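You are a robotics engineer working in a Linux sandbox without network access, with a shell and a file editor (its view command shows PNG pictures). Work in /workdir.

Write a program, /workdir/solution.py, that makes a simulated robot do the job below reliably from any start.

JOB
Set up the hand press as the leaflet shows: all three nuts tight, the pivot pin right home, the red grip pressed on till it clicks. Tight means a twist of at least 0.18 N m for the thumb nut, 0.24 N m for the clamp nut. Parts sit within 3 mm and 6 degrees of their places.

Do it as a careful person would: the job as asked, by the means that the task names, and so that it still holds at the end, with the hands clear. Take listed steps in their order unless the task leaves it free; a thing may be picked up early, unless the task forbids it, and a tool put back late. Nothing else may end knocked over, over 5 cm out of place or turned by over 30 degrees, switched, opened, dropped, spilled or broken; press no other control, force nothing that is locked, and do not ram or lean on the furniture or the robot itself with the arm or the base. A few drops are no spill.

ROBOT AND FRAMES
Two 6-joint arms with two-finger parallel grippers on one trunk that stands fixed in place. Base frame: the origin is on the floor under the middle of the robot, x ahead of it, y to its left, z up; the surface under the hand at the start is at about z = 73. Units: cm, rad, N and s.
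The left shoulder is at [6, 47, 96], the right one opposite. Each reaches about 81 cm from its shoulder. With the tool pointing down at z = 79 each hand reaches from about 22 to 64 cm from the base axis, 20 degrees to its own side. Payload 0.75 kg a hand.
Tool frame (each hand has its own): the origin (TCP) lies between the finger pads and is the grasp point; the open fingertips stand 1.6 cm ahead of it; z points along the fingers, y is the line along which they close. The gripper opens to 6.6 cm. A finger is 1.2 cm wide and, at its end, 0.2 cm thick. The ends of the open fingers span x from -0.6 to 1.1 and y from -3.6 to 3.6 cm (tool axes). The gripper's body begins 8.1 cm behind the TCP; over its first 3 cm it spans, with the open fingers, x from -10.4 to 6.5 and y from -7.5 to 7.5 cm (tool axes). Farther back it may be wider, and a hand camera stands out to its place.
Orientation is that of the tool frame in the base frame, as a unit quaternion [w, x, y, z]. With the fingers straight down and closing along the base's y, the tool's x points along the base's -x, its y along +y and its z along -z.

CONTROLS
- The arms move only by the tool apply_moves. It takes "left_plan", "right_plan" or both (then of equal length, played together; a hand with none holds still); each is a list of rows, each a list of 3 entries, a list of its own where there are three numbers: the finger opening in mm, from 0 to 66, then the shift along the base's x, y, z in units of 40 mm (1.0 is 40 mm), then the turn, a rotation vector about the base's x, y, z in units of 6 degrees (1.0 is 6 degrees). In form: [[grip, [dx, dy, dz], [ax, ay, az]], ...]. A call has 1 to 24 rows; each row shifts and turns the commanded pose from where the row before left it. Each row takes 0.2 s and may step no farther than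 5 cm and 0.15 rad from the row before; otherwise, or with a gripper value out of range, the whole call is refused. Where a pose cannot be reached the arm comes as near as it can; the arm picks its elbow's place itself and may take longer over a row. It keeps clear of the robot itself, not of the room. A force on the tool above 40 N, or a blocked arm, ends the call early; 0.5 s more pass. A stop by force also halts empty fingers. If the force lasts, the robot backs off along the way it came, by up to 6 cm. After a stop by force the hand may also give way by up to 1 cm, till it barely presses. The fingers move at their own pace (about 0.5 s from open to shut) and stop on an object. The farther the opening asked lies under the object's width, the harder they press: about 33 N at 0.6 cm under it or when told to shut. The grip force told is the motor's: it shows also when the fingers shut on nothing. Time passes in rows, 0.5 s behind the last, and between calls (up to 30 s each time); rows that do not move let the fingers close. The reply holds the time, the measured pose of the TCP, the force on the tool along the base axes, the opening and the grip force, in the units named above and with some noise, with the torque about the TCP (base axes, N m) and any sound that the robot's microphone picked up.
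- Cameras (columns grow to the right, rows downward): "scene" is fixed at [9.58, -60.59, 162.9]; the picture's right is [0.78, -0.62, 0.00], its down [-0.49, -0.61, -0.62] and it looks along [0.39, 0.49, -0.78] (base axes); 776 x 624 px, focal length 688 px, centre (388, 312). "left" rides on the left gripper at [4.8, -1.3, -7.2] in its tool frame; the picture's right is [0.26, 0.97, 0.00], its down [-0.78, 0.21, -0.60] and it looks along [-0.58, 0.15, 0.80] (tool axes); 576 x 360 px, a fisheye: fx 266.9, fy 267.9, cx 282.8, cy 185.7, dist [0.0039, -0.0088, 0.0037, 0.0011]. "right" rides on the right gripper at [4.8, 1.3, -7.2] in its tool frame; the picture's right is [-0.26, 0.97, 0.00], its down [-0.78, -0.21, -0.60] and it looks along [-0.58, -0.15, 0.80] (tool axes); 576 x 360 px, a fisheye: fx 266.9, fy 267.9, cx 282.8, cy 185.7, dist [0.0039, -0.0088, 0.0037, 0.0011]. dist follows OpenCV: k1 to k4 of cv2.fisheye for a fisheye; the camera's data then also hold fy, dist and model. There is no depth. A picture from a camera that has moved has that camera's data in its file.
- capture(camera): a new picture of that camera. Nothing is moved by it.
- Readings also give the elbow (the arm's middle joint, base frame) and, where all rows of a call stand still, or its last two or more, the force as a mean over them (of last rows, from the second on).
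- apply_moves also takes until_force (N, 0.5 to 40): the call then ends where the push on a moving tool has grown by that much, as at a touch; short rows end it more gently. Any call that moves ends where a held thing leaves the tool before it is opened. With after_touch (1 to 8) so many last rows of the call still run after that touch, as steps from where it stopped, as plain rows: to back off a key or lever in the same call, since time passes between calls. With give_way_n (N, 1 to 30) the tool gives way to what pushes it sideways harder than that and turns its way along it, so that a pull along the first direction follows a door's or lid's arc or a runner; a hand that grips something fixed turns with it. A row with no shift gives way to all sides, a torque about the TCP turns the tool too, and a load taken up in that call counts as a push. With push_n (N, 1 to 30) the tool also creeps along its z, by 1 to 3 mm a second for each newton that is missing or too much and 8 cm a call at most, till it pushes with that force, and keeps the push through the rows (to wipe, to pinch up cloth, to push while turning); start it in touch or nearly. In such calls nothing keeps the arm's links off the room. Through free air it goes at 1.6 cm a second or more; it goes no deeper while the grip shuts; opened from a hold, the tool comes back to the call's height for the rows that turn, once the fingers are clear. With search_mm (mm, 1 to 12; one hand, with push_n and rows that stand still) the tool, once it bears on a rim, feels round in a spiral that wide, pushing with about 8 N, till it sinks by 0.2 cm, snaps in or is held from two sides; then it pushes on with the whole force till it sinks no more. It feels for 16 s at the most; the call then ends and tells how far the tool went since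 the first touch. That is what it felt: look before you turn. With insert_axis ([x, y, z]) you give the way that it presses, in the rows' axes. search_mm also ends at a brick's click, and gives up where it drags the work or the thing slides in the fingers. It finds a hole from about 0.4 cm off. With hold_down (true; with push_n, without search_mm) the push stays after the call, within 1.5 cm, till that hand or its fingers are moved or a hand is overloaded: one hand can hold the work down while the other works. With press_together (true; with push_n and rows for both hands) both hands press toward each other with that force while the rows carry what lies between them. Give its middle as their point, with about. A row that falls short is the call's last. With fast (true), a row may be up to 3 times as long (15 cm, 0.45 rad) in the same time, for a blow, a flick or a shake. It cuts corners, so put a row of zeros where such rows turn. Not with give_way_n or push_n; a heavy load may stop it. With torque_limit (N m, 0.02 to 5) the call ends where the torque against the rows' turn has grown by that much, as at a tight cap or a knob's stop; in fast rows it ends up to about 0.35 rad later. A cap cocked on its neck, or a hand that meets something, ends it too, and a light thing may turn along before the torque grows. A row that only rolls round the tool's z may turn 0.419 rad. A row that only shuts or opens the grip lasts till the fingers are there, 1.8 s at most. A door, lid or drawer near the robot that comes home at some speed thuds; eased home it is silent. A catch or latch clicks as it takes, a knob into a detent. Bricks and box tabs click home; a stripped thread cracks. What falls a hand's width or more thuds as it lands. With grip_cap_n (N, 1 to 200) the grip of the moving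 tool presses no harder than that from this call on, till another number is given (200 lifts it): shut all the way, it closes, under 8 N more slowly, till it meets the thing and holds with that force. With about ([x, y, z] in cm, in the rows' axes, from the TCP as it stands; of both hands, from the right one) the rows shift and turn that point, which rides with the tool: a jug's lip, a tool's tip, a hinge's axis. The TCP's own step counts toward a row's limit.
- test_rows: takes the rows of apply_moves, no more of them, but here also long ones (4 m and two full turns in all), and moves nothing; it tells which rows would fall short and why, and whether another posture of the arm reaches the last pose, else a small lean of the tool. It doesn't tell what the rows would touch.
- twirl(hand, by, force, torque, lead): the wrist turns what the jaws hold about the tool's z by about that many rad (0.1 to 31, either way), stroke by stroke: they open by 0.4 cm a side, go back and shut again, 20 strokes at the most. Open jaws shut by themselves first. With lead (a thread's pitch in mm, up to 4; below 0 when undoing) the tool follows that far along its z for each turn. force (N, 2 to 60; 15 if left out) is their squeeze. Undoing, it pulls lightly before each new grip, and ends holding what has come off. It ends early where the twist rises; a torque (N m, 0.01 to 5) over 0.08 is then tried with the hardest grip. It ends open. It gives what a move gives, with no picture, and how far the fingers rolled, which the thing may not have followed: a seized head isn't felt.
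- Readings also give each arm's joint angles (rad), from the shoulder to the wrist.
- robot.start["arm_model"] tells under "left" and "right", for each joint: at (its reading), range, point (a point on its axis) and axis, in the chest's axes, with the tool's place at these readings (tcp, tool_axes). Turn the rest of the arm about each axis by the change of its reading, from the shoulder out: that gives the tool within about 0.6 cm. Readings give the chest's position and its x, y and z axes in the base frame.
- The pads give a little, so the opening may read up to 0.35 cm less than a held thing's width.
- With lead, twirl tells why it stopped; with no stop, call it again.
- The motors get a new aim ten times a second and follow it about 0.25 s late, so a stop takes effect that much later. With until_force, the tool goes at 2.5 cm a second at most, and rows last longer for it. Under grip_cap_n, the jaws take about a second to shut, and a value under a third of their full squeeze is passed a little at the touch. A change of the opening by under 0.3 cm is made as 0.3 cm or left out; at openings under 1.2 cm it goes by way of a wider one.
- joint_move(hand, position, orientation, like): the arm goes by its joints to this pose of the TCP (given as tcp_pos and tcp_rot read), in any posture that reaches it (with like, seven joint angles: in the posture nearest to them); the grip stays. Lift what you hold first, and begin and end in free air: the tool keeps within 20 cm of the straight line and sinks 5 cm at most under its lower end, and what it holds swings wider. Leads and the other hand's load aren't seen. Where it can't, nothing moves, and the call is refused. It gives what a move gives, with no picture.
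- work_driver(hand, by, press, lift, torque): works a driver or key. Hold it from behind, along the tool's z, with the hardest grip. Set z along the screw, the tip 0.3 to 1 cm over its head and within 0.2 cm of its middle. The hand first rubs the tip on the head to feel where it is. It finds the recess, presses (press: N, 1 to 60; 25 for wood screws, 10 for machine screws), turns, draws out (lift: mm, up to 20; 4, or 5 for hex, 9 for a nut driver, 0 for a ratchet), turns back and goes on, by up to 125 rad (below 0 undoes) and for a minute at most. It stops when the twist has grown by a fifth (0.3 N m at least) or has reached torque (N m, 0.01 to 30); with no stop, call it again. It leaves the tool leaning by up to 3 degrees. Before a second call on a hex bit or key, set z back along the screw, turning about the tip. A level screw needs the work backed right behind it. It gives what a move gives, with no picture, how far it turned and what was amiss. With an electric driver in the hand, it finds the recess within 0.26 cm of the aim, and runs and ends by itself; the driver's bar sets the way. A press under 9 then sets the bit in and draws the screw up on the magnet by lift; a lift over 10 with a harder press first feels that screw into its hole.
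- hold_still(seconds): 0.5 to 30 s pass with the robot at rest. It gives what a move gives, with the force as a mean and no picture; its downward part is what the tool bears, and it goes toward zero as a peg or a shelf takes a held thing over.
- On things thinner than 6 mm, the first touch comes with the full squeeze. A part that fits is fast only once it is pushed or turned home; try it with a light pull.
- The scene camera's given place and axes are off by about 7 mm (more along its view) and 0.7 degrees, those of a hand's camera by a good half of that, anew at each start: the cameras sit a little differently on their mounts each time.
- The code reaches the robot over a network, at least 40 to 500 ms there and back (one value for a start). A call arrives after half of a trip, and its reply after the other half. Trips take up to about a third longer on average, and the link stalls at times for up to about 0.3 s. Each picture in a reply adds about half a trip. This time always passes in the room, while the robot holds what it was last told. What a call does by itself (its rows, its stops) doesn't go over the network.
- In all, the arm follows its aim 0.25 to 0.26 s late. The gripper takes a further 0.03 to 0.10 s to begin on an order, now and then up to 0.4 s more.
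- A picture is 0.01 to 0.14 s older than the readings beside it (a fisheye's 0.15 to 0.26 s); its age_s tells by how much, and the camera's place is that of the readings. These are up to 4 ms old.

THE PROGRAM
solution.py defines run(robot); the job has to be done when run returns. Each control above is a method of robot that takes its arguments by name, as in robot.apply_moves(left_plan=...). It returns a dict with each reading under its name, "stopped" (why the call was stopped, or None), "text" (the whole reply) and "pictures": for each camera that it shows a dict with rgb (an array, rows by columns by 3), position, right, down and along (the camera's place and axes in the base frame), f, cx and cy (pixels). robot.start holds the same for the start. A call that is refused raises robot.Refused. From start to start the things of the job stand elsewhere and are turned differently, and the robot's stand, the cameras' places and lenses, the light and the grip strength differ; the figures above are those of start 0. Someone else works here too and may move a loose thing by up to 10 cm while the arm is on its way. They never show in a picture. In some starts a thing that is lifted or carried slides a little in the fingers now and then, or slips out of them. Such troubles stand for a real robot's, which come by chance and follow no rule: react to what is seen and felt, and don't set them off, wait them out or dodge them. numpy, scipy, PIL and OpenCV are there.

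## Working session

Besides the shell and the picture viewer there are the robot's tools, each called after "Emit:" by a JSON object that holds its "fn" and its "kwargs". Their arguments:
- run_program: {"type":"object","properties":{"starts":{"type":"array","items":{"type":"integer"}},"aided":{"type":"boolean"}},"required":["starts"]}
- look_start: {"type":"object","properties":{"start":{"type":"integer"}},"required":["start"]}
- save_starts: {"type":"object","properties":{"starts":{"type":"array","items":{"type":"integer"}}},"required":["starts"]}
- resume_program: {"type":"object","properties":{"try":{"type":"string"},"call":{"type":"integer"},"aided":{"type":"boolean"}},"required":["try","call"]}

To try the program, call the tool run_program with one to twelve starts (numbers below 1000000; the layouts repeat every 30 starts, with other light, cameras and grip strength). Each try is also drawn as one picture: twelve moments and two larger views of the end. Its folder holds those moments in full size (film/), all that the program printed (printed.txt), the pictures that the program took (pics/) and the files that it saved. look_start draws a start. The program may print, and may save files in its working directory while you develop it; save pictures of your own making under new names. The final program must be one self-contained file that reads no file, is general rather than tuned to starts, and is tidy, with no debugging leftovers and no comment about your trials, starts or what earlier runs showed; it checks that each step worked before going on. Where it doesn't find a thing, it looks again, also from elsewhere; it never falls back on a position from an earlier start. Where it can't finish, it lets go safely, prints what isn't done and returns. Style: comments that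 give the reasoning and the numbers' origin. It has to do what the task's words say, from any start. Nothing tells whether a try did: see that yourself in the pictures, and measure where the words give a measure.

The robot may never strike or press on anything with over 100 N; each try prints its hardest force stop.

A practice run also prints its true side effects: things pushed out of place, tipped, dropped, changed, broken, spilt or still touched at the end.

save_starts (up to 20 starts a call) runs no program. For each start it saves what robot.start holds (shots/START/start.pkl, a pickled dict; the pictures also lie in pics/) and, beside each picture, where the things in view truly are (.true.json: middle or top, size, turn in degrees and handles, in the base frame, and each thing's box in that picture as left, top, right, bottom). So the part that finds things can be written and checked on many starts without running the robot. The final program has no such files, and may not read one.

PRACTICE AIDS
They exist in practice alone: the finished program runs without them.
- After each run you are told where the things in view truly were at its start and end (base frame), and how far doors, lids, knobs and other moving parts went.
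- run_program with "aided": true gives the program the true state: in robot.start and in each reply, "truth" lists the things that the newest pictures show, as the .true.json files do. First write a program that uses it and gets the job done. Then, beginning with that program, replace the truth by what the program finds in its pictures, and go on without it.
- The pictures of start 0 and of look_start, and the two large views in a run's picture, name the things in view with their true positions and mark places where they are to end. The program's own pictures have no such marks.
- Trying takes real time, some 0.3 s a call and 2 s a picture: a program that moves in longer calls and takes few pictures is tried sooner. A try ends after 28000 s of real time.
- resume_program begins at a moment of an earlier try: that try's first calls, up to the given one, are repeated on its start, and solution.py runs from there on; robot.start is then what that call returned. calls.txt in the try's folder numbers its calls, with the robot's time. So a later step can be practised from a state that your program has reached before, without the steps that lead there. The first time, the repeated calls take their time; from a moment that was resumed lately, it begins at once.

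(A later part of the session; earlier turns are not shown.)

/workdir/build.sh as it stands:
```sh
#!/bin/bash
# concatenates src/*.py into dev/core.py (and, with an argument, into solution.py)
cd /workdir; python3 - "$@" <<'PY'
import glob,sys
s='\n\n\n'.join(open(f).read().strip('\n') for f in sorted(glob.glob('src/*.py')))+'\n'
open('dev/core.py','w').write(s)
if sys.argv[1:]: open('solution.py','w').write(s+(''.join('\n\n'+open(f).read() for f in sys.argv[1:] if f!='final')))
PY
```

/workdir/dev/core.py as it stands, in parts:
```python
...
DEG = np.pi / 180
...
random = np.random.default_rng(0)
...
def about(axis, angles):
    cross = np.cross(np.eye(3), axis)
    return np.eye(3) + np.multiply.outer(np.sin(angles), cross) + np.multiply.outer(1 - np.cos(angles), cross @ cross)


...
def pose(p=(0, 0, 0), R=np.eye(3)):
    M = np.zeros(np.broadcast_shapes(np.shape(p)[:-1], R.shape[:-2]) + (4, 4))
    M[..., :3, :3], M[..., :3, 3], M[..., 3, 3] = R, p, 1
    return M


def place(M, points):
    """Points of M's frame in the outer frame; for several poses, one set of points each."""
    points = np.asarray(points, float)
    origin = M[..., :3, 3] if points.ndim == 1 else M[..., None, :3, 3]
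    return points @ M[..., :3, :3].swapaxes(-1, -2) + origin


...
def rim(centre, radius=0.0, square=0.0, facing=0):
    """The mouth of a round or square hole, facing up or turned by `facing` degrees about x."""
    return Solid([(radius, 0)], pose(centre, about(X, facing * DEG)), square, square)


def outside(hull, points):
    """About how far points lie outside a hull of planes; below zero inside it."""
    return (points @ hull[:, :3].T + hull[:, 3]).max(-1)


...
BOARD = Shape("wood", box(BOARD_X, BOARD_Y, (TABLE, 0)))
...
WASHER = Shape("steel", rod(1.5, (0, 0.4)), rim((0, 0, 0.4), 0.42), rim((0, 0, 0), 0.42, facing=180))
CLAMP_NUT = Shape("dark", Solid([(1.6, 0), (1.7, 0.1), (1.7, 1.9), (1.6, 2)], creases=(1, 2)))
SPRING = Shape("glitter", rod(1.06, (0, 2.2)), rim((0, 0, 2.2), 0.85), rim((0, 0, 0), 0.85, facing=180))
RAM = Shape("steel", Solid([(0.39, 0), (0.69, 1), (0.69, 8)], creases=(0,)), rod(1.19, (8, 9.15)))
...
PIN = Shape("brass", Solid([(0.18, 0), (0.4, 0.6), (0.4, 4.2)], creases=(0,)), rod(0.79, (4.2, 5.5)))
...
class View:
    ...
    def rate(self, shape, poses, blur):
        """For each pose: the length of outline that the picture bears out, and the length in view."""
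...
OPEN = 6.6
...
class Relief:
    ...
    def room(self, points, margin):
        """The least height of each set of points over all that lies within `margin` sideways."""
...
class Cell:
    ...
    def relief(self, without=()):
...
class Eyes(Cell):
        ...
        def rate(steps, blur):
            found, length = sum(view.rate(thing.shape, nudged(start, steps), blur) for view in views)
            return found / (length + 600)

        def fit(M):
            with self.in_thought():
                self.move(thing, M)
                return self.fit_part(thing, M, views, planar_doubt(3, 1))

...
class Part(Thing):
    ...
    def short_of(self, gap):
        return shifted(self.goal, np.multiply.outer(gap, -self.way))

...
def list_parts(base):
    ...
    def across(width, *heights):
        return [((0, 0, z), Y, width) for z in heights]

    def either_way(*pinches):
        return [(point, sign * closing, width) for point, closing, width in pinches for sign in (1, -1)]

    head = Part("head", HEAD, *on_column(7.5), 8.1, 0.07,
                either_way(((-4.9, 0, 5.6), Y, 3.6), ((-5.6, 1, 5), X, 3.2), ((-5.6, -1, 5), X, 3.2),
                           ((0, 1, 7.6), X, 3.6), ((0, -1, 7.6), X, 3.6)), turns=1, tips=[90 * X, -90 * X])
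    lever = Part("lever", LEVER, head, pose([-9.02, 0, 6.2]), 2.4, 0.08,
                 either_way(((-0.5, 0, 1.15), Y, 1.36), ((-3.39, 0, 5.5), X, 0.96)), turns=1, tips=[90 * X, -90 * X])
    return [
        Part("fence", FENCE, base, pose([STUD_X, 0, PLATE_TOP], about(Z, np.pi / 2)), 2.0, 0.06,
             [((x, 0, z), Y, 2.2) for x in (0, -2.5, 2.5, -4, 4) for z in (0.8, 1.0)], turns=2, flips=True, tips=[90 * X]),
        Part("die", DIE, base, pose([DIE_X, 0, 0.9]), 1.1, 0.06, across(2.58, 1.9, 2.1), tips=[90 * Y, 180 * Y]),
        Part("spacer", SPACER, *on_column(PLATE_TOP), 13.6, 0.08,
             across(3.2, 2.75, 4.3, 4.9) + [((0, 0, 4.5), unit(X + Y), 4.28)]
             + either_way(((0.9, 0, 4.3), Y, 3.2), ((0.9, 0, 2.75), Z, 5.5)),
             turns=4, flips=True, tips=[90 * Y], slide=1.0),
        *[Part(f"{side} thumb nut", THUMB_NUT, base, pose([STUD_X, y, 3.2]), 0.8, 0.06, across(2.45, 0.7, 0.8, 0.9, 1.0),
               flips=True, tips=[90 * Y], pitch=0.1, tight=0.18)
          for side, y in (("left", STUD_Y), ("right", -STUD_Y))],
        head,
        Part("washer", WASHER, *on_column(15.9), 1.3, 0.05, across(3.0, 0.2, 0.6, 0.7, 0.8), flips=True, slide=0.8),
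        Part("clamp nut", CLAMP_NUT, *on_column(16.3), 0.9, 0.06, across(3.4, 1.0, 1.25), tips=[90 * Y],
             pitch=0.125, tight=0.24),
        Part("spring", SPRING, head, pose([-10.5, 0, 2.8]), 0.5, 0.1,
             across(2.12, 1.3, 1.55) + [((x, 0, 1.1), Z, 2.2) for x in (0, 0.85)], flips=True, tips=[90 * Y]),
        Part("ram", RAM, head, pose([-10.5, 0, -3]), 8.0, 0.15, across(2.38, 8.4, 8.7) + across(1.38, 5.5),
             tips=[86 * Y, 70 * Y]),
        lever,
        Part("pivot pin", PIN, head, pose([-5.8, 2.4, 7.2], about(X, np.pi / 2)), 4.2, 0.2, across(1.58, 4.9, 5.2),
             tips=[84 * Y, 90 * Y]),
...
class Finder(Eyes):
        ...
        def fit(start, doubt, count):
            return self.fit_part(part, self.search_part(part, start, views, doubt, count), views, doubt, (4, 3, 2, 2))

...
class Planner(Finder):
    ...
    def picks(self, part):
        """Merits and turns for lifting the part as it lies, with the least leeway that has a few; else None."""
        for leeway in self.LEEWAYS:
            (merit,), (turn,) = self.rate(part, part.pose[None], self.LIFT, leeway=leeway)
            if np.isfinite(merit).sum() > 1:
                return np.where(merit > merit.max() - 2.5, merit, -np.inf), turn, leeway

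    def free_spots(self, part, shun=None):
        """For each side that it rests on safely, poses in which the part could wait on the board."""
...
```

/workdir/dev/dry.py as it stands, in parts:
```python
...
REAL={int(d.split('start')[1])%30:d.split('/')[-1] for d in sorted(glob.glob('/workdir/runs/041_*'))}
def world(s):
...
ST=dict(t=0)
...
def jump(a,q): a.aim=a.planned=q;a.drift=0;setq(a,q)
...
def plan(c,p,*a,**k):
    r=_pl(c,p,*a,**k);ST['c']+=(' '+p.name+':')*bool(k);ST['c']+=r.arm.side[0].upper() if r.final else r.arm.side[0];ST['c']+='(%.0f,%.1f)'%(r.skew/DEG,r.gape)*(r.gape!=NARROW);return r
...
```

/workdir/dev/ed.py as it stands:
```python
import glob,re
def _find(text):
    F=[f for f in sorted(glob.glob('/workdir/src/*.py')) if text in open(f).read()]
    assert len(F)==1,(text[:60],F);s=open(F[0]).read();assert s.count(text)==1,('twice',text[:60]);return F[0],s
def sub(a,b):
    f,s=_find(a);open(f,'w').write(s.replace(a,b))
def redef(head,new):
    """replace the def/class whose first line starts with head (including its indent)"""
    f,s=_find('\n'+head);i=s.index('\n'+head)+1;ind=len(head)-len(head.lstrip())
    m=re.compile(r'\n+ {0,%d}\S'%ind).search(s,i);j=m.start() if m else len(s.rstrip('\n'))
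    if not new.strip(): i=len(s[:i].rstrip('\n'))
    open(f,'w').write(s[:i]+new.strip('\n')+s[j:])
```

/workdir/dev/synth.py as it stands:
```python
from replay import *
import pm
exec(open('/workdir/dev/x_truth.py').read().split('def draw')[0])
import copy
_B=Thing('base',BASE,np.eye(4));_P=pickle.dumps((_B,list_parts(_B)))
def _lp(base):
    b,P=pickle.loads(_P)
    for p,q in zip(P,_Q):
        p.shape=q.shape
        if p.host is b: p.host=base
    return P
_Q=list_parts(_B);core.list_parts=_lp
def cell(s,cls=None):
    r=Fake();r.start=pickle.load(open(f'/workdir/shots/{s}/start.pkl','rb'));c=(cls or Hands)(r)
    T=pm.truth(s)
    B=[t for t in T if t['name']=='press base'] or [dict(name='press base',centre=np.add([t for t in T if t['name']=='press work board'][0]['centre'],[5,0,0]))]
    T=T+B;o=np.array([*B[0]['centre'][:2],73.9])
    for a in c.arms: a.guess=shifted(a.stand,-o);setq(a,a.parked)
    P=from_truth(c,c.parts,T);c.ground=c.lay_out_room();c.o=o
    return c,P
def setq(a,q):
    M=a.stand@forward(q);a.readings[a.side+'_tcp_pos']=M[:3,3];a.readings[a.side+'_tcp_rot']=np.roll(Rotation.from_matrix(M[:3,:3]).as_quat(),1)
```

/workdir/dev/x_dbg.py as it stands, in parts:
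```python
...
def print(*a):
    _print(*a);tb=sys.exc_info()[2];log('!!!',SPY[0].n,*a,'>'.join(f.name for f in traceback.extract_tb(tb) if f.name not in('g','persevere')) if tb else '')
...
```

```bash
cd /workdir; cat src/h_eyes.py src/m_job.py; cat dev/dry.py dev/t_base.py dev/t_spr.py; nproc
```

```text
# ---------------------------------------------------------------- looking

class Eyes(Cell):
    """Takes pictures from well chosen places and fits the known shapes to them."""

    def look(self, arm):
        """A picture whose camera is placed by the board and the base; the arm learns from it."""
        rgb, q = arm.capture()
        for holder in self.arms:
            if holder.load:
                holder.load.pose = holder.tool() @ holder.in_hand
        expected, doubt = arm.camera(q, arm.errors), arm.camera_doubt(q)
        own = [place(inv(expected) @ arm.tool(q), points) for points in arm.fingers()]
        view = View(rgb, arm.lens, expected, own + [place(inv(expected), b) for b in self.other(arm).bodies()])
        fits = [self.fit_camera(view, expected, expected, doubt)]
        while len(fits) < 4 and max(fit[0].support for fit in fits) < 0.72 and len(arm.sightings) < 6:
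            fits.append(self.fit_camera(view, self.search_camera(view, expected, doubt), expected, doubt))
        if len(arm.sightings) >= 6 and self.catch_up_with_base(view, *fits[0][1]):
            fits = [self.fit_camera(view, expected, expected, doubt)]
        evidence, (camera, base), covariance = max(fits, key=lambda fit: fit[0].merit)
        view.pose, view.support = expected, evidence.support
        if view.support > 0.55:
            view.pose, self.base_doubt = camera, covariance[6:, 6:] + planar_doubt(0.03, 0.005)
            self.move(self.base, levelled(base))
            # Take out what the arm knew before, so that it isn't counted twice.
            news = inv(covariance[:6, :6]) - inv(doubt) + 0.01 * np.eye(6)
            arm.learn(q, nudged(camera, inv(news) @ inv(doubt) @ step_to(expected, camera)), news)
        view.tool = arm.tool(q)
        view.balance(self.hulls())
        return view

    def catch_up_with_base(self, view, camera, base):
        """If the base's edges are missing where the fit puts it, search for it. True if it is elsewhere."""
        view.pose = camera
        here = view.evidence(BASE, base, self.hulls([self.base]), 2, 0 * Z)
        if here.found < 0.45 * (here.expected - 15):
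            M, there = self.locate_large(self.base, base, [view], planar_doubt(25, 2.5))
            if there.support > 0.55 and there.found > 30:
                self.move(self.base, levelled(M))
                self.jostle()
                return True

    def locate_large(self, thing, start, views, doubt):
        def rate(steps, blur):
            found, length = sum(view.rate(thing.shape, nudged(start, steps), blur) for view in views)
            return found / (length + 600)

        def fit(M):
            with self.in_thought():
                self.move(thing, M)
                return self.fit_part(thing, M, views, planar_doubt(3, 1))

        return best_of(fit(nudged(start, evolve(rate, doubt, 1000, (14, 14, 14, 7, 7, 4)))) for _ in range(2))

    def search_camera(self, view, expected, doubt):
        """The camera pose within the doubt that best lays the board and base on their colours."""
        def rate(steps, blur):
            worlds = view.pose @ inv(nudged(expected, steps))
            found, length = sum(view.rate(t.shape, worlds @ t.pose, blur) for t in (self.board, self.base))
            return found / (length + 600)

        return nudged(expected, evolve(rate, doubt, 1000, (14, 14, 7, 7, 4, 4)))

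    def search_part(self, part, start, views, doubt, count=400):
        """The pose within the doubt, which is given at the part's middle, whose outlines show best."""
        def poses(steps):
            return nudged(start @ pose(part.shape.centre), steps) @ pose(-part.shape.centre)

        def rate(steps, blur):
            found, length = sum(view.rate(part.shape, poses(steps), blur) for view in views)
            return found / (length + 60)

        return poses(evolve(rate, doubt, count, (7, 4, 4, 2, 2)))

    def fit_camera(self, view, start, expected, doubt):
        """Fit the camera and the base together. Returns the evidence, both poses and their covariance."""
        before, prior = np.array([expected, self.base.pose]), inv(block_diag(doubt, self.base_doubt))
        poses, step = np.array([start, self.base.pose]), np.zeros(12)
        for reach in (7, 4, 2, 2, 2):
            view.pose, base = poses = nudged(poses, step.reshape(2, 6))
            self.move(self.base, base)
            eye, evidence = view.pose[:3, 3], Evidence(0, 0)
            for t in self.landmarks:
                slopes = np.c_[-np.eye(6), carried_over(eye - base[:3, 3]) * (self.base in (t, t.host))]
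                evidence += view.evidence(t.shape, t.pose, self.hulls([t]), reach, eye).through(slopes)
            covariance = inv(evidence.information + prior)
            step = covariance @ (evidence.pull + prior @ step_to(poses, before).ravel())
        self.move(self.base, before[1])
        return evidence, nudged(poses, step.reshape(2, 6)), covariance

    def fit_part(self, part, start, views, doubt, reaches=(8, 5, 3, 2, 2)):
        """The pose that best fits the views, given the doubt about `start` at the part's middle."""
        hulls, middle = self.hulls([part]), pose(part.shape.centre)
        M, step = start @ middle, np.zeros(6)
        for reach in reaches:
            M = nudged(M, step)
            evidence = sum((view.evidence(part.shape, M @ inv(middle), hulls, reach, M[:3, 3]) for view in views),
                           Evidence())
            step = inv(evidence.information + inv(doubt)) @ (evidence.pull + inv(doubt) @ step_to(M, start @ middle))
        return nudged(M, step) @ inv(middle), evidence

    def refit(self, part, views, doubt):
        starts = [part.pose, self.search_part(part, part.pose, views, doubt)]
        return best_of(self.fit_part(part, M, views, doubt) for M in starts)

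    def refit_widely(self, part, views, doubt):
        """A poor fit may have caught on the wrong edges; then many scattered starts may find a plainly better one."""
        fit, middle = self.refit(part, views, doubt), pose(part.shape.centre)
        for _ in range(3):
            if fit[1].support < 0.7:
                starts = nudged(part.pose @ middle, random.multivariate_normal(np.zeros(6), 1.5 * doubt, 25)) @ inv(middle)
                rival = self.fit_part(part, best_of(self.fit_part(part, M, views, doubt) for M in starts)[0], views, doubt)
                fit = rival if rival[1].support > fit[1].support + 0.1 and rival[1].found > 0.8 * fit[1].found else fit
        return fit

    def viewpoints(self, arm, points, distances, elevations, besides=()):
        """Joint angles from which the arm sees the points, best first; unlike the cameras `besides` is good."""
        count, centre = 2500, points.mean(0)
        outward = about(Z, random.uniform(0, 2 * np.pi, count)) @ about(Y, -random.uniform(*elevations, count) * DEG) @ X
        slant = rot(random.normal(size=(count, 3)) * [0.3, 0.2, 0])
        axes = turn_onto(Z, -outward) @ about(Z, random.uniform(0, 2 * np.pi, count)) @ slant
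        cameras = pose(centre + outward * random.uniform(*distances, (count, 1)), axes)
        q = arm.solve(cameras @ inv(arm.mount))
        keep = arm.reaches(q, 3 * DEG)
        q, cameras, outward = q[keep], cameras[keep], outward[keep]
        if not len(q):
            return
        area = arm.lens.open_area([place(inv(arm.mount), p) for p in arm.fingers()])
        in_picture = lookup(blurred(area, 12) > 0.9, arm.lens.project(place(inv(cameras), points)))
        hulls = [h for h in self.hulls() if outside(h, points).mean() > 0.3]
        hulls = grown(hulls, -0.1) + grown([hull_of(b) for b in self.other(arm).bodies()], 0.3)
        merit = (in_picture & ~hidden(cameras[:, None, :3, 3], points, hulls)).mean(1)
        merit += 0.2 * lookup(area, arm.lens.project(place(inv(cameras) @ self.base.pose, BASE.points))).mean(1)
        for camera in besides:
            merit *= 0.3 + 0.7 * np.sin(angle(outward, camera[:3, 3] - centre)).clip(0, 0.8) / 0.8
        merit -= 0.03 * np.abs(q - arm.q).max(1) + 0.1 * norm(cameras[:, :3, 3] - centre, axis=1) / distances[0]
        for best in np.array_split(np.argsort(-merit), len(q) // 40 + 1):
            yield from q[best[self.clear(arm, q[best], self.TRAVEL_ROOM)]]

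    def face(self, arm, points, distances, elevations=(30, 85), besides=()):
        for patience, q in zip((0, 0, 0, 40, 40, 100, 100, 300), self.viewpoints(arm, points, distances, elevations, besides)):
            with contextlib.suppress(NoWay):
                return self.travel(arm, q, patience)
        raise NoWay("no place to look from")

    def find_press(self):
        """Look from high above until each arm has seen where the board and the base are."""
        for arm in self.arms:
            arm.jump(arm.parked)
        for arm in self.arms:
            for attempt in range(6):
                turn = about(Z, -arm.sign * (0.9 + 0.15 * attempt * (-1) ** attempt)) @ about(Y, np.pi - 0.3)
                arm.jump(inverse(inv(arm.stand) @ pose([42, arm.sign * (10 + 2 * attempt), 108], turn)))
                self.look(arm)
                if arm.sightings:
                    break
            else:
                raise Setback("the press's base is not to be seen")
            arm.jump(arm.parked)
        self.ground = self.lay_out_room()
# ---------------------------------------------------------------- the job

class Job(Wrench):
    TRIES = 10

    def fit(self, part):
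        """Bring a part into its place, from wherever the last try left it."""
        if not part.fitted:
            arm = self.fetch(part)
            self.readings.pop("heard", None)
            self.start_nut(arm) if part.pitch else self.enter(arm)
        elif part.pitch or self.is_home(part):
            return
        else:
            arm = self.take_hold(part)
        if not part.pitch:
            self.seat(arm)
        if part.shape is GRIP:
            self.press_till_click(arm)
        gap = part.misfit(arm.tool() @ arm.in_hand)[0]
        self.release(arm)
        part.pose, part.fitted = part.short_of(max(gap, 0)), True
        self.rise(arm)
        if not part.pitch and not self.is_home(part):
            raise Setback(f"the {part.name} isn't right home")

    def is_home(self, part):
        """The head must also point ahead: swung by its whole play, its middle is 3 mm off."""
        gap = self.examine(part)
        return gap < (0.1 if part.shape is PIN else 0.22) and (part.shape is not HEAD or part.misfit(part.pose)[2] < 2.3 * DEG)

    def recover(self):
        """Get both hands empty and clear, and find what has gone astray."""
        for arm in sorted(self.arms, key=lambda arm: arm.load is not None):
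            if arm.load:
                self.draw_out(arm)
                self.put_aside(arm)
            elif not arm.is_parked:
                if arm.opening == 0:
                    arm.grip(min(OPEN, arm.width + NARROW))
                self.rise(arm)
        part = next((part for part in self.parts if not part.fitted), None)
        if part in self.missing:
            gap, aside, _ = part.misfit(shifted(part.goal, part.last_seen - place(part.goal, part.shape.centre)))
            if aside < 1 and gap < part.standoff + 1:       # it may have slipped right into its place
                part.pose = part.short_of(np.clip(gap, 0, part.entry))
                with contextlib.suppress(Setback):
                    self.examine(part)
        self.find_again()

    def persevere(self, step, *parts):
        for attempt in range(self.TRIES):
            try:
                if attempt:
                    self.recover()
                return step(*parts)
            except (Setback, self.robot.Refused) as setback:
                print(f"Setback: {setback}.")
        raise Setback(f"no success in {self.TRIES} tries")

    def steps(self):
        yield "find the parts", self.take_stock
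        yield "bring the parts within reach", self.lay_out
        for part in self.parts:
            yield f"fit the {part.name}", self.screw_on if part.pitch else self.fit, part
            if part.name == "right thumb nut":      # it draws the fence down, which eases the other nut
                other = self.parts[self.parts.index(part) - 1]
                yield f"tighten the {other.name} again", self.tighten, other

    def screw_on(self, nut):
        self.fit(nut)
        self.run_down(nut)
        self.tighten(nut)

    def stand_clear(self):
        for arm in self.arms:
            self.park(arm)

    def work(self, to_do):
        try:
            while to_do:
                self.persevere(*to_do[0][1:])
                del to_do[0]
            print("The press is set up.")
        except Setback:
            print("Not done: " + "; ".join(step[0] for step in to_do) + ".")
        with contextlib.suppress(Setback):
            self.persevere(self.let_go if to_do else self.stand_clear)

    def let_go(self):
        self.recover()
        self.stand_clear()


def run(robot):
    job = Job(robot)
    job.work(list(job.steps()))
from synth import *
import re,traceback
REAL={int(d.split('start')[1])%30:d.split('/')[-1] for d in sorted(glob.glob('/workdir/runs/041_*'))}
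def world(s):
    if s in REAL:
        n=max(int(re.findall(r'ck(\d+)',f)[0]) for f in glob.glob(f'/workdir/runs/{REAL[s]}/ck*.pkl'));o,_=load(REAL[s],n)
        c,P=cell(s,Job)
        for a,b in zip(c.things,o.things): a.pose=b.pose
        for a,b in zip(c.arms,o.arms): a.guess,a.errors=b.guess,b.errors
        c.ground=c.lay_out_room()
    else:
        c,P=cell(s,Job)
        if c.leaflet.pose is None: c.leaflet.pose=pose([17,-27,TABLE])
        if P['spring'].pose is None: P['spring'].pose=pose({10:[1.5,-12.2,0],25:[11.7,-1.2,0]}[s])
        for t in pm.truth(s):
            if t['tilt']>80 and KEY.get(t['name'])=='spacer': P['spacer'].pose=pickle.load(open('/workdir/tmp/f58.pkl','rb'))['spacer'] if s==28 else pose(t['centre']-c.o,about(Z,t['yaw']*DEG)@about(Y,np.pi/2))@pose([0,0,-2.75])
    for p in c.parts:
        if p.pose is None: print(s,'no',p.name);p.pose=pose([-19,-35,0])
    return c,P
ST=dict(t=0)
def send(a,aims,**k):
    a.aim=np.array(aims[-1]);setq(a,a.aim);ST['t']+=.2*len(aims)+.7
    a.readings[a.side+'_gripper_width']=a.opening or a.expect;a.readings['stopped']=None;a.readings['text']='';a.readings[a.side+'_wrist_force']=[0,0,0];a.readings['heard']='snap'
Arm.send=send;Arm.leads=lambda a,q,r:0*q
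def jump(a,q): a.aim=a.planned=q;a.drift=0;setq(a,q)
Arm.jump=jump
def look(c,a):
    for h in c.arms:
        if h.load: h.load.pose=h.tool()@h.in_hand
    return types.SimpleNamespace(pose=a.camera(a.q,a.errors))
Eyes.look=look;Hands.confirm=lambda *a:0;Hands.measure_load=lambda c,a:look(c,a)
_co=Hands.close_on
def close_on(c,p,k): k.arm.expect=k.width;_co(c,p,k)
Hands.close_on=close_on
Finder.check=lambda c,p:c.close_ups(p.shape,p.pose)
def examine(c,p):
    p.fitted=True;c.close_ups(p.shape,p.pose,(25,60));p.n=getattr(p,'n',0)+1
    if not p.pitch or p.n>1: p.pose=p.goal
    return .12*(p.n==1)*(p.pitch>0)
Fitter.examine=examine
def pinch(c,nut,a,f): a.expect=nut.widths[0];a.grip(0)
Wrench.pinch=pinch
def tighten(c,nut):
    a,st=c.best_stroke(nut,8,steady=True);list(itertools.islice(c.strokes(nut,a,st),2));c.rise(a)
Wrench.tighten=tighten
_bs=Wrench.best_stroke
def bs(c,nut,*a,**k):
    r=_bs(c,nut,*a,**k);ST['o'].append('%s%d'%(r[0].side[0],len(r[1])-1));return r
Wrench.best_stroke=bs
_pl=Hands.plan
def plan(c,p,*a,**k):
    r=_pl(c,p,*a,**k);ST['c']+=(' '+p.name+':')*bool(k);ST['c']+=r.arm.side[0].upper() if r.final else r.arm.side[0];ST['c']+='(%.0f,%.1f)'%(r.skew/DEG,r.gape)*(r.gape!=NARROW);return r
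Hands.plan=plan
_db=Hands.drag_base
def db(c,M): ST['c']+=' drag%s'%M[:2,3].round();_db(c,M)
Hands.drag_base=db
if __name__=='__main__':
  for a in sys.argv[1:]:
    s,*only=a.split(':');s=int(s);c,P=world(s);ST.update(t=0,o=[]);T0=time.process_time()
    for name,step,*pp in list(c.steps())[1:]:
        t0=time.process_time();ST['c']='';p=pp[0] if pp else c.posts
        try:
            if not only or any(o in p.name for o in only): step(*pp)
        except Setback as e: ST['o'].append('\n   !! %s: %s %s'%(p.name,e,'>'.join(f.name for f in traceback.extract_tb(e.__traceback__)[2:])))
        if len(ST['c'])>1 or time.process_time()-t0>8: ST['o'].append('%s %s %.0fs'%(p.name,ST['c'],time.process_time()-t0))
        if not p.fitted:
            for a in c.arms: a.load=None;a.opening=OPEN;a.readings[a.side+'_gripper_width']=OPEN;a.jump(a.parked)
        p.pose,p.fitted=p.goal,True
    print(s,'t%.0f cpu%.0f'%(ST['t'],time.process_time()-T0),'|'.join(ST['o']),flush=True)
from synth import *
def setup(run,ck,s):
    o,_=load(run,ck);c,P=cell(s,Job)
    for a,b in zip(c.things,o.things): a.pose,a.fitted=b.pose,b.fitted
    for a,b in zip(c.arms,o.arms): a.guess,a.errors,a.covariance,a.sightings,a.disagreements,a.lens=b.guess,b.errors,b.covariance,b.sightings,b.disagreements,Lens(next(calls(run))[2]['pictures'][a.side])
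    c.ground=c.lay_out_room();return c,P
if __name__=='__main__':
  c,P=setup('040_start77',1197,17);n=P['clamp nut'];n.pose,n.fitted=n.short_of(.3),True;I=[]
  for i,(name,kw,o) in enumerate(calls('040_start77')):
    if name!='capture': c.readings.update(o)
    elif 1440<i<1545:
        c.robot.out=o;c.jostle();v=c.look(c.arms[kw['camera']=='right'])
        e=v.evidence(BASE,c.base.pose,c.hulls([c.base]),2,0*Z);b=v.evidence(BOARD,np.eye(4),c.hulls([c.board]),2,0*Z)
        print(i,'%.2f base %.2f/%.0f board %.2f/%.0f'%(v.support,e.support,e.expected,b.support,b.expected),(step_to(np.eye(4),c.base.pose)*K6)[2:5]);I.append(draw(v,c.things))
  sheet([I[0]]+I[-5:],3)
from t_base import *
def views(run,ck,lay,a,b):
    c,P=setup(run,ck,lay);V=[]
    for i,(name,kw,o) in enumerate(calls(run)):
        if i>b: break
        if name!='capture': c.readings.update(o)
        elif a<=i:
            c.robot.out=o;v=c.look(c.arms[kw['camera']=='right']);v.i=i;V.append(v)
    return c,P,V
if __name__=='__main__':
  c,P,V=views('042_start105',446,15,130,222);p=P['spring'];at=np.array([-15.6,7.7,1.06])
  print(p.rests[1])
  W=[v for v in V if v.shows(at[None],c.hulls()).all() and norm(v.pose[:3,3]-at)<40]
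  M=pose(at*[1,1,0],about(Z,150*DEG))@p.rests[1]
  best=best_of(c.fit_part(p,pose(at*[1,1,0],about(Z,y*DEG))@p.rests[1],W[:5],planar_doubt(8,.3)) for y in range(0,180,15))
  print(best[0],best[1].support);p.pose=best[0]
  I=[];J=[]
  for v in W[:6]:
    u=v.pixels(at);crop=lambda im:cv2.resize(cv2.getRectSubPix(im,(70,70),tuple(u.tolist())),None,fx=3,fy=3,interpolation=cv2.INTER_CUBIC)
    I.append(crop(v.rgb[...,::-1].copy()));J.append(crop(cv2.cvtColor(np.uint8(255*v.likeness('glitter')),cv2.COLOR_GRAY2BGR)))
    e=c.fit_part(p,p.pose,[v],1e-8*np.eye(6),(2,))[1];print(v.i,round(norm(v.pose[:3,3]-at)),'%.2f %.0f'%(e.support,e.expected))
  sheet(I+J,6)
2
```

```bash
cd /workdir; cat > tmp/e1.py <<'E'
from ed import *
sub('across(2.58, 1.9, 2.1)','across(2.58, 1.6, 1.9, 2.1)')
sub('(1.6, 2)], creases=(1, 2)))\nSPRING','(1.6, 2)], creases=(1, 2)),\n                  rim((0, 0, 0), 0.41, facing=180))\nSPRING')
sub('across(3.4, 1.0, 1.25), tips=[90 * Y],','across(3.4, 0.75, 1.0, 1.25), tips=[90 * Y, 180 * Y],')
E
PYTHONPATH=dev python3 tmp/e1.py; ./build.sh
cat > dev/t_all.py <<'E'
from dry import *
# each part, each rest, at random places
seed=int(sys.argv[1]);rs=np.random.RandomState(seed);names=sys.argv[2:]
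s=sorted(REAL)[seed%len(REAL)]
c,P=world(s)
def reset():
    for a in c.arms: a.load=None;a.opening=OPEN;a.readings[a.side+'_gripper_width']=OPEN;a.jump(a.parked)
for n,p in enumerate(c.parts):
    if (not names or any(o in p.name for o in names)) and p.name!='right thumb nut':
      for k,rest in enumerate(p.rests):
        if k==0 and p.shape in (RAM,PIN) or (k==2 and p.shape in (RAM,PIN)): continue
        keep=[(t.pose,t.fitted) for t in c.things]
        for _ in range(500):
            M=pose([rs.uniform(-19,5),rs.uniform(-30,30),0],about(Z,rs.uniform(0,7)))@rest
            pts=place(M,p.shape.points)*[1,1,0]
            if outside(BOARD.solids[0].hull[:-2],pts).max()<0 and c.relief([p]).room(pts,0.8)>-0.1: break
        p.pose,p.fitted,p.n,p.fast=M,False,0,False;reset();ST.update(t=0,o=[],c='');t0=time.process_time()
        try: c.fit(p);r='ok'
        except Setback as e: r='!! %s %s'%(e,'>'.join(f.name for f in traceback.extract_tb(e.__traceback__)[2:]))
        print(s,p.name,k,M[:2,3].round(),ST['c'],r,'%.0fs'%(time.process_time()-t0),flush=True)
        for t,(M,f) in zip(c.things,keep): t.pose,t.fitted=M,f
    p.pose,p.fitted=p.goal,True
E
(timeout 400 ./py t_all.py 1 > tmp/all1.txt 2>&1 &) ; timeout 400 ./py t_all.py 2 > tmp/all2.txt 2>&1; sleep 5; cat tmp/all1.txt tmp/all2.txt
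```

```text
5 fence 0 [-14.  23.] L ok 2s
5 fence 1 [ 2. 24.]  !! no hand can get at the fence fetch>make_way 6s
5 die 0 [-18. -20.] R ok 4s
5 die 1 [-18.  -5.] L ok 3s
5 die 2 [-6. 12.]  !! there is no way to bring the die to its place fetch>plan>plan 59s
5 spacer 0 [-3. 20.] L ok 2s
5 spacer 1 [-7. 22.] L ok 2s
5 left thumb nut 0 [-12. -22.] R ok 2s
5 left thumb nut 1 [ -3. -18.] r(24,1.4)L ok 19s
5 head 0 [-14.   0.] L ok 2s
5 head 1 [-12. -10.] rR ok 7s
5 head 2 [ 2. 26.] lL ok 8s
5 washer 0 [-15.  26.] L ok 2s
5 clamp nut 0 [-1. 14.] L ok 1s
5 clamp nut 1 [-3. 14.] L ok 1s
5 clamp nut 2 [-13.  24.] lL ok 12s
5 spring 0 [ 4. 10.] L ok 2s
5 spring 1 [-15.  27.] L ok 2s
5 ram 1 [ -8. -30.] rL ok 4s
5 lever 0 [-2. 30.] L ok 1s
5 lever 1 [-12.  27.] L(0,0.5) ok 1s
5 lever 2 [-15.  25.] l(0,0.5)L ok 4s
5 pivot pin 1 [-7. 18.]  !! there is no way to bring the pivot pin to its place fetch>plan>plan 0s
5 red grip 0 [-12.   5.] L ok 2s
5 red grip 1 [ -8. -27.] R ok 2s
6 fence 0 [-14.   7.] L ok 2s
6 fence 1 [-12.   7.]  !! no hand can get at the fence fetch>make_way 2s
6 die 0 [-16.   1.] R ok 4s
6 die 1 [ 1. 22.] lR ok 5s
6 die 2 [-17.  -4.]  !! there is no way to bring the die to its place fetch>plan>plan 60s
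6 spacer 0 [-16.   6.] R ok 2s
6 spacer 1 [ -7. -15.] R ok 2s
6 left thumb nut 0 [-6. 27.] L ok 1s
6 left thumb nut 1 [-18.  -8.] R ok 1s
6 head 0 [-2. 32.] lR ok 5s
6 head 1 [ 2. 24.] llR ok 16s
6 head 2 [-10.  16.] llR ok 19s
6 washer 0 [-15.   5.] R ok 2s
6 clamp nut 0 [-6. 12.] L ok 1s
6 clamp nut 1 [-14. -24.] R ok 1s
6 clamp nut 2 [-19.   8.] lR ok 7s
6 spring 0 [-6. 21.] L ok 2s
6 spring 1 [-15.  21.] L ok 2s
6 ram 1 [-18.  -2.] R ok 1s
6 lever 0 [-14.  23.] L ok 1s
6 lever 1 [-5. 15.] L(0,0.5) ok 1s
6 lever 2 [-14.  -3.]  !! no hand can get at the lever fetch>make_way 0s
6 pivot pin 1 [-11.  13.] lR ok 2s
6 red grip 0 [-18.  26.] L ok 3s
6 red grip 1 [ -4. -16.] R ok 2s
```

```bash
cd /workdir; cat > tmp/e1.py <<'E'
from ed import *
sub('across(2.58, 1.6, 1.9, 2.1), tips','across(2.58, 1.35, 1.9, 2.1),\n             tips')
sub('''either_way(((-0.5, 0, 1.15), Y, 1.36), ((-3.39, 0, 5.5), X, 0.96)), turns=1, tips=[90 * X, -90 * X])''','''either_way(((-0.5, 0, 1.15), Y, 1.36), *[((-3.39, y, 5.5), X, 0.96) for y in (0, 0.12, -0.12)]),
                 turns=1, tips=[90 * X, -90 * X])''')
E
PYTHONPATH=dev python3 tmp/e1.py; ./build.sh
(for s in 1 3 5; do timeout 200 ./py t_all.py $s die lever pin; done > tmp/all1.txt 2>&1 &) ; for s in 2 4 6; do timeout 200 ./py t_all.py $s die lever pin; done > tmp/all2.txt 2>&1; sleep 5; cat tmp/all1.txt tmp/all2.txt; cat src/g_world.py
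```

```text
5 die 0 [-9. 13.] L ok 2s
5 die 1 [-13. -10.] R ok 1s
5 die 2 [-14.  23.] lL ok 3s
5 lever 0 [ 2. 24.] L ok 1s
5 lever 1 [-3. 24.]  !! there is no way to bring the lever to its place fetch>plan>plan 18s
5 lever 2 [-4. 27.]  !! there is no way to bring the lever to its place fetch>plan>plan 19s
5 pivot pin 1 [-7. 22.]  !! there is no way to bring the pivot pin to its place fetch>plan>plan 0s
7 die 0 [-6. 12.] L ok 3s
7 die 1 [-8. 24.] lL ok 6s
7 die 2 [ -3. -13.] rR ok 5s
7 lever 0 [ -5. -29.] R ok 1s
7 lever 1 [-9. 15.]  !! there is no way to bring the lever to its place fetch>plan>plan 20s
7 lever 2 [-13. -10.]  !! there is no way to bring the lever to its place fetch>plan>plan 19s
7 pivot pin 1 [ 2. 10.] lR ok 2s
11 die 0 [-14.  22.] L ok 2s
11 die 1 [-10. -20.] rR ok 4s
11 die 2 [-12.  -5.] lL ok 4s
11 lever 0 [-13. -13.] R ok 1s
11 lever 1 [ 0. 29.]  !! there is no way to bring the lever to its place fetch>plan>plan 19s
6 die 0 [-14.   7.] R ok 2s
6 die 1 [-12.   8.] R ok 1s
6 die 2 [-16.   1.] rR ok 3s
6 lever 0 [-0. 21.] lR ok 8s
6 lever 1 [  3. -29.]  !! there is no way to bring the lever to its place fetch>plan>plan 15s
6 lever 2 [-12.   6.] llR ok 24s
6 pivot pin 1 [ -7. -15.] rR ok 2s
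8 die 0 [-2. 12.] R ok 2s
8 die 1 [-9. 16.] L ok 2s
8 die 2 [ -5. -29.] rR ok 4s
8 lever 0 [ 4. 17.] L ok 1s
8 lever 1 [-16.  10.]  !! there is no way to bring the lever to its place fetch>plan>plan 17s
8 lever 2 [-8. 30.] lL ok 6s
8 pivot pin 1 [-14. -19.] R ok 1s
13 die 0 [  2. -10.] R ok 2s
13 die 1 [-17. -22.] rR ok 4s
13 die 2 [-2. 18.] lR ok 3s
13 lever 0 [-2. 30.] L ok 1s
13 lever 1 [-9. 26.]  !! there is no way to bring the lever to its place fetch>plan>plan 18s
13 lever 2 [-8.  9.]  !! there is no way to bring the lever to its place fetch>plan>plan 17s
13 pivot pin 1 [-11.  18.]  !! there is no way to bring the pivot pin to its place fetch>plan>plan 0s
# ---------------------------------------------------------------- what stands where

class Relief:
    """The height of all that stands on the table, as a map for quick tests of many points."""
    CELL, CORNER, SIZE = 0.2, np.array([-70, -75]), (600, 750)

    def __init__(self, solids, beneath=None):
        self.height = np.full(self.SIZE, TABLE, np.float32) if beneath is None else beneath.height.copy()
        self.padded = {}
        for solid in solids:
            (i0, j0), (i1, j1) = self.cells(solid.vertices.min(0)), self.cells(solid.vertices.max(0)) + 1
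            feet = grid(np.arange(i0, i1), np.arange(j0, j1), [0]) * self.CELL + [*self.CORNER, 0]
            bottom, top = passage(solid.hull, feet, Z)
            patch = self.height[i0:i1, j0:j1]
            patch[:] = np.maximum(patch, np.where(bottom < top, top, TABLE).reshape(patch.shape))

    def flood(self, height, from_x=-np.inf):
        beyond = self.CORNER[0] + self.CELL * np.arange(self.SIZE[0]) > from_x
        self.height[beyond] = np.maximum(self.height[beyond], height)

    def cells(self, points):
        return ((points[..., :2] - self.CORNER) / self.CELL + 0.5).astype(int).clip(0, np.array(self.SIZE) - 1)

    def room(self, points, margin):
        """The least height of each set of points over all that lies within `margin` sideways."""
        if margin not in self.padded:
            disc = cv2.getStructuringElement(cv2.MORPH_ELLIPSE, (2 * round(margin / self.CELL) + 1,) * 2)
            self.padded[margin] = cv2.dilate(self.height, disc)
        at = self.cells(points)
        return (points[..., 2] - self.padded[margin][at[..., 0], at[..., 1]]).min(-1)


GONE = pose(-50 * Z)    # a pose that is in nothing's way


class Thing:
    """Anything on the table. Once fitted, it sits on its `host`, ideally in the pose `seat`."""

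    def __init__(self, name, shape, M=None, host=None, seat=np.eye(4)):
        self.name, self.shape, self.pose, self.host, self.seat = name, shape, M, host, seat
        self.fitted = M is not None and host is not None

    @property
    def centre(self):
        return place(self.pose, self.shape.centre)

    @property
    def goal(self):
        return self.host.pose @ self.seat


class Cell:
    """The two arms and all they know of the table; moves them about without touching anything."""
    TRAVEL_ROOM = 2.0   # covers the joints' friction band and their lag on the way

    def __init__(self, robot):
        self.robot, self.readings = robot, dict(robot.start)
        self.arms = [Arm(self, side) for side in ("left", "right")]
        self.board, self.base = Thing("board", BOARD, np.eye(4)), Thing("base", BASE, np.eye(4))
        self.posts = column_of(self.base)
        self.landmarks = [self.board, Thing("holders", HOLDERS, np.eye(4), self.board), self.base, self.posts]
        self.leaflet, self.parts = Thing("leaflet", LEAFLET), list_parts(self.base)
        self.things = [*self.landmarks, self.leaflet, *self.parts]
        self.base_doubt = planar_doubt(0.1, 0.02)
        self.ground = self.lay_out_room()
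        self.reliefs = {}

    def other(self, arm):
        return self.arms[arm is self.arms[0]]

    def nearer_arm(self, point):
        return min(self.arms, key=lambda arm: norm(arm.shoulder[:3, 3] - point))

    @property
    def missing(self):
        return [part for part in self.parts if part.pose is None]

    def lay_out_room(self):
        """Keep off the robot's deck, mast and shoulders, and within its width: walls may stand beside it."""
        xs, (left, right) = np.transpose([arm.shoulder[:2, 3] for arm in self.arms])
        x = xs.mean()
        solids = [box((-70, x + 11.5), (-75, 75), (TABLE, 9.7)), box((-70, x + 5), (right + 37, left - 37), (0, 99)),
                  box((-70, 50), (left + 11, 75), (TABLE, 99)), box((-70, 50), (-75, right - 11), (TABLE, 99)),
                  rod(7, (0, 35), x, left), rod(7, (0, 35), x, right)]
        return Relief(solids)

    def move(self, thing, M):
        for other in self.things:
            if other.fitted and other.host is thing:
                self.move(other, M @ inv(thing.pose) @ other.pose)
        thing.pose = M

    @contextlib.contextmanager
    def in_thought(self):
        poses = [thing.pose for thing in self.things]
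        try:
            yield
        finally:
            for thing, M in zip(self.things, poses):
                thing.pose = M

    def jostle(self):
        """The base stands loose on the board; a few newtons slide it."""
        self.base_doubt = planar_doubt(2, 0.3)

    def present(self, without=()):
        return [t for t in self.things if t.pose is not None and t not in without]

    def hulls(self, without=()):
        return [s.hull @ inv(t.pose) for t in self.present(without) for s in t.shape.solids]

    def relief(self, without=()):
        things = self.present([*without, *(arm.load for arm in self.arms)])
        key = id(self.ground), len(self.missing), np.array([t.pose for t in things]).tobytes()
        if key not in self.reliefs:
            self.reliefs = dict(list(self.reliefs.items())[-1:])
            self.reliefs[key] = Relief([s.moved(t.pose) for t in things for s in t.shape.solids], self.ground)
            # What hasn't been found may stand anywhere.
            self.reliefs[key].flood(max([part.shape.vertices[:, 2].max() + 1 for part in self.missing], default=TABLE))
            if self.leaflet.pose is None:
                self.reliefs[key].flood(30, BOARD_X[1] + 8)
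        return self.reliefs[key]

    def clear(self, arm, q, margin, opening=None, without=(), load=None, alone=False, beside=0.0):
        """For each of the joint angles: in reach, with the fingertips and load `margin` off all else?

        The rest of the hand, whose points lie wider apart, keeps a little more. `alone` leaves the
        other arm out of account, and `beside` asks for more room sideways.
        """
        relief, tools, good = self.relief(without), arm.tool(q), arm.reaches(q, -DEG)
        opening = np.broadcast_to(max(arm.width, arm.opening) if opening is None else opening, len(q))
        more = max(margin, 0.6) if margin else 0.2
        bodies = [(tools @ pose(np.outer(opening, Y * side / 2)), points * [1, side, 1], room)
                  for points, room in ((FINGERTIP, margin), (FINGER_ROOT, more)) for side in (1, -1)]
        bodies += [(tools, np.vstack(PALM), more), (arm.forearm(q), FOREARM_POINTS, min(more + 1.4, 2))]
        bodies += [] if load is None else [(tools, load, margin)]
        for frames, points, room in bodies:
            good[good] = relief.room(place(frames[good], points), max(room, beside)) > room
        if good.any() and not alone:
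            own = np.concatenate([place(frames[good], thinned(points, 4)) for frames, points, _ in bodies], 1)
            good[good] = np.isinf(cKDTree(self.other(arm).bulk()).query(own, distance_upper_bound=4 + margin)[0]).all(1)
        return good

    def passable(self, arm, corners, goal):
        """Is this stretch of a way from where the arm is to the goal free?"""
        path = spaced_out(corners, 1.5, 0.12)
        lifting = np.diff(path[:, 1], prepend=corners[0][1]) < -1e-4
        bearable = max(arm.HOLDS / arm.strength, arm.strain(arm.q, arm.laden) + 0.01)
        if (arm.strain(path, arm.laden) > np.where(lifting, 1, bearable)).any():
            return False
        # The ends may lie closer to things than the way between them.
        ends = np.array([arm.q, goal])
        gone, to_go = (norm(arm.tool(path)[:, :3, 3] - arm.tool(ends)[:, None, :3, 3], axis=2)
                       + 3 * np.abs(path - ends[:, None]).max(2))
        away = np.minimum(gone, to_go) > 6
        near = ~away & ((gone > 3) | (gone.min() < 3 and self.clear(arm, ends[:1], 0.6, load=arm.load_points())))
        return all(self.clear(arm, q, room, load=arm.load_points()).all()
                   for q, room in ((path[away], self.TRAVEL_ROOM), (path[near], 0.6)) if len(q))

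    def route(self, arm, goal, patience=600):
        """Corners of a free way to the goal, or None: direct, by raised poses, or by trees grown from both ends."""
        ends, upward = np.array([arm.q, goal]), np.array([0, -1, 0.1, 0, 0, 0])
        if arm.overstrained:
            upward = np.array([0, 0, -2, 0, 0, 0])
        elif arm.laden:     # lift first, and generously: the shoulder lags, and farther out it may stall
            ends[:, 1] = ends[:, 1].min() - 0.06
        detours = [ends]
        for up in (0.03, 0.06, 0.12, 0.2, 0.35)[not arm.overstrained:]:
            raised = ends + up * upward
            detours += [steadied(*raised) if arm.laden else [raised.mean(0)], raised]
        for detour in detours:
            corners = [arm.q, *np.clip(detour, arm.LOWEST, arm.HIGHEST), goal]
            if self.passable(arm, corners, goal):
                return corners
        trees = {1: [[arm.q]], -1: [[goal]]}
        for sense in [1, -1] * (patience // 2):
            branch = trees[sense][int(len(trees[sense]) * random.random() ** 2)]
            drift = random.normal(size=6) * [0.5, 0.5, 1, 1, 1, 1] + upward + random.random(6) * (arm.parked - branch[-1])
            q = np.clip(branch[-1] + 0.6 * random.random() ** 2 * drift, arm.LOWEST, arm.HIGHEST)
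            if self.passable(arm, [branch[-1], q][::sense], goal):
                trees[sense].append([*branch, q])
                facing = trees[-sense][random.integers(len(trees[-sense]))]
                if self.passable(arm, [q, facing[-1]][::sense], goal):
                    return [*branch, q, *facing[::-1]][::sense]

    def travel(self, arm, goal, patience=600):
        for _ in range(4):
            if arm.astray:
                arm.jump(arm.q)
            corners = self.route(arm, goal, patience)
            if corners is None:
                raise NoWay("no free way for the arm")
            arm.planned, arm.trim = arm.q, np.zeros(6)
            if not arm.follow(spaced_out(corners, 2.5 if arm.load else 4, 0.13), rest=True):
                return
            if arm.strain(arm.q, arm.laden) < 0.92:
                break
            arm.expect_less()
        raise Setback("the arm was stopped on its way")

    def park(self, arm):
        if not arm.is_parked:
            self.travel(arm, arm.parked)


class Setback(Exception):
    """A step went wrong in a way that a fresh look and another try may mend."""


class NoWay(Setback):
    """Nothing has moved, as no plan was found."""
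```

```bash
cd /workdir; cat > dev/t_pin.py <<'E'
from dry import *
c,P=world(5);p=P['pivot pin']
for e in c.parts[:c.parts.index(p)]: e.pose,e.fitted=e.goal,True
last,turn=c.rate(p,p.short_of([p.slide]),(p.slide-p.standoff)*p.way);print('last',np.isfinite(last[0]).sum(1),(last[0]>last.max()-1).sum(1))
for yaw in range(0,360,30):
    p.pose=pose([-7,20,0],about(Z,yaw*DEG))@p.rests[1];r=c.picks(p);t0=time.process_time();ST['c']=''
    try: c.plan(p);o=ST['c']
    except Setback as e: o='!!'
    print(yaw,r and (np.isfinite(r[0]).sum(1),r[2]),o,'%.1f'%(time.process_time()-t0))
sp=[x for x in c.free_spots(p)];print([len(x) for x in sp])
last[last<last.max()-1]=-np.inf
m=c.rate(p,sp[0],c.LIFT,last[0])[0];print(np.isfinite(m).any(2).sum(0))
for M in sp[0][np.isfinite(m).any((1,2))][:20]: print(M[:2,3].round(),round(np.arctan2(M[1,2],M[0,2])/DEG),end=';')
E
./py t_pin.py
```

```text
last [ 0 11] [ 0 11]
0 (array([27,  0]), (0, 1.1)) !! 0.1
30 (array([28,  0]), (0, 1.1)) !! 0.1
60 (array([28,  0]), (0, 1.1)) !! 0.1
90 (array([28,  0]), (0, 1.1)) !! 0.1
120 (array([28,  0]), (0, 1.1)) !! 0.1
150 (array([16,  0]), (0, 1.1)) !! 0.1
180 (array([28,  0]), (0, 1.1)) !! 0.1
210 (array([28,  0]), (0, 1.1)) !! 0.1
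240 (array([28,  0]), (0, 1.1)) !! 0.1
270 (array([26,  0]), (0, 1.1)) !! 0.1
300 (array([27,  0]), (0, 1.1)) !! 0.1
330 (array([15,  0]), (0, 1.1)) !! 0.1
[400]
[0 0]
```

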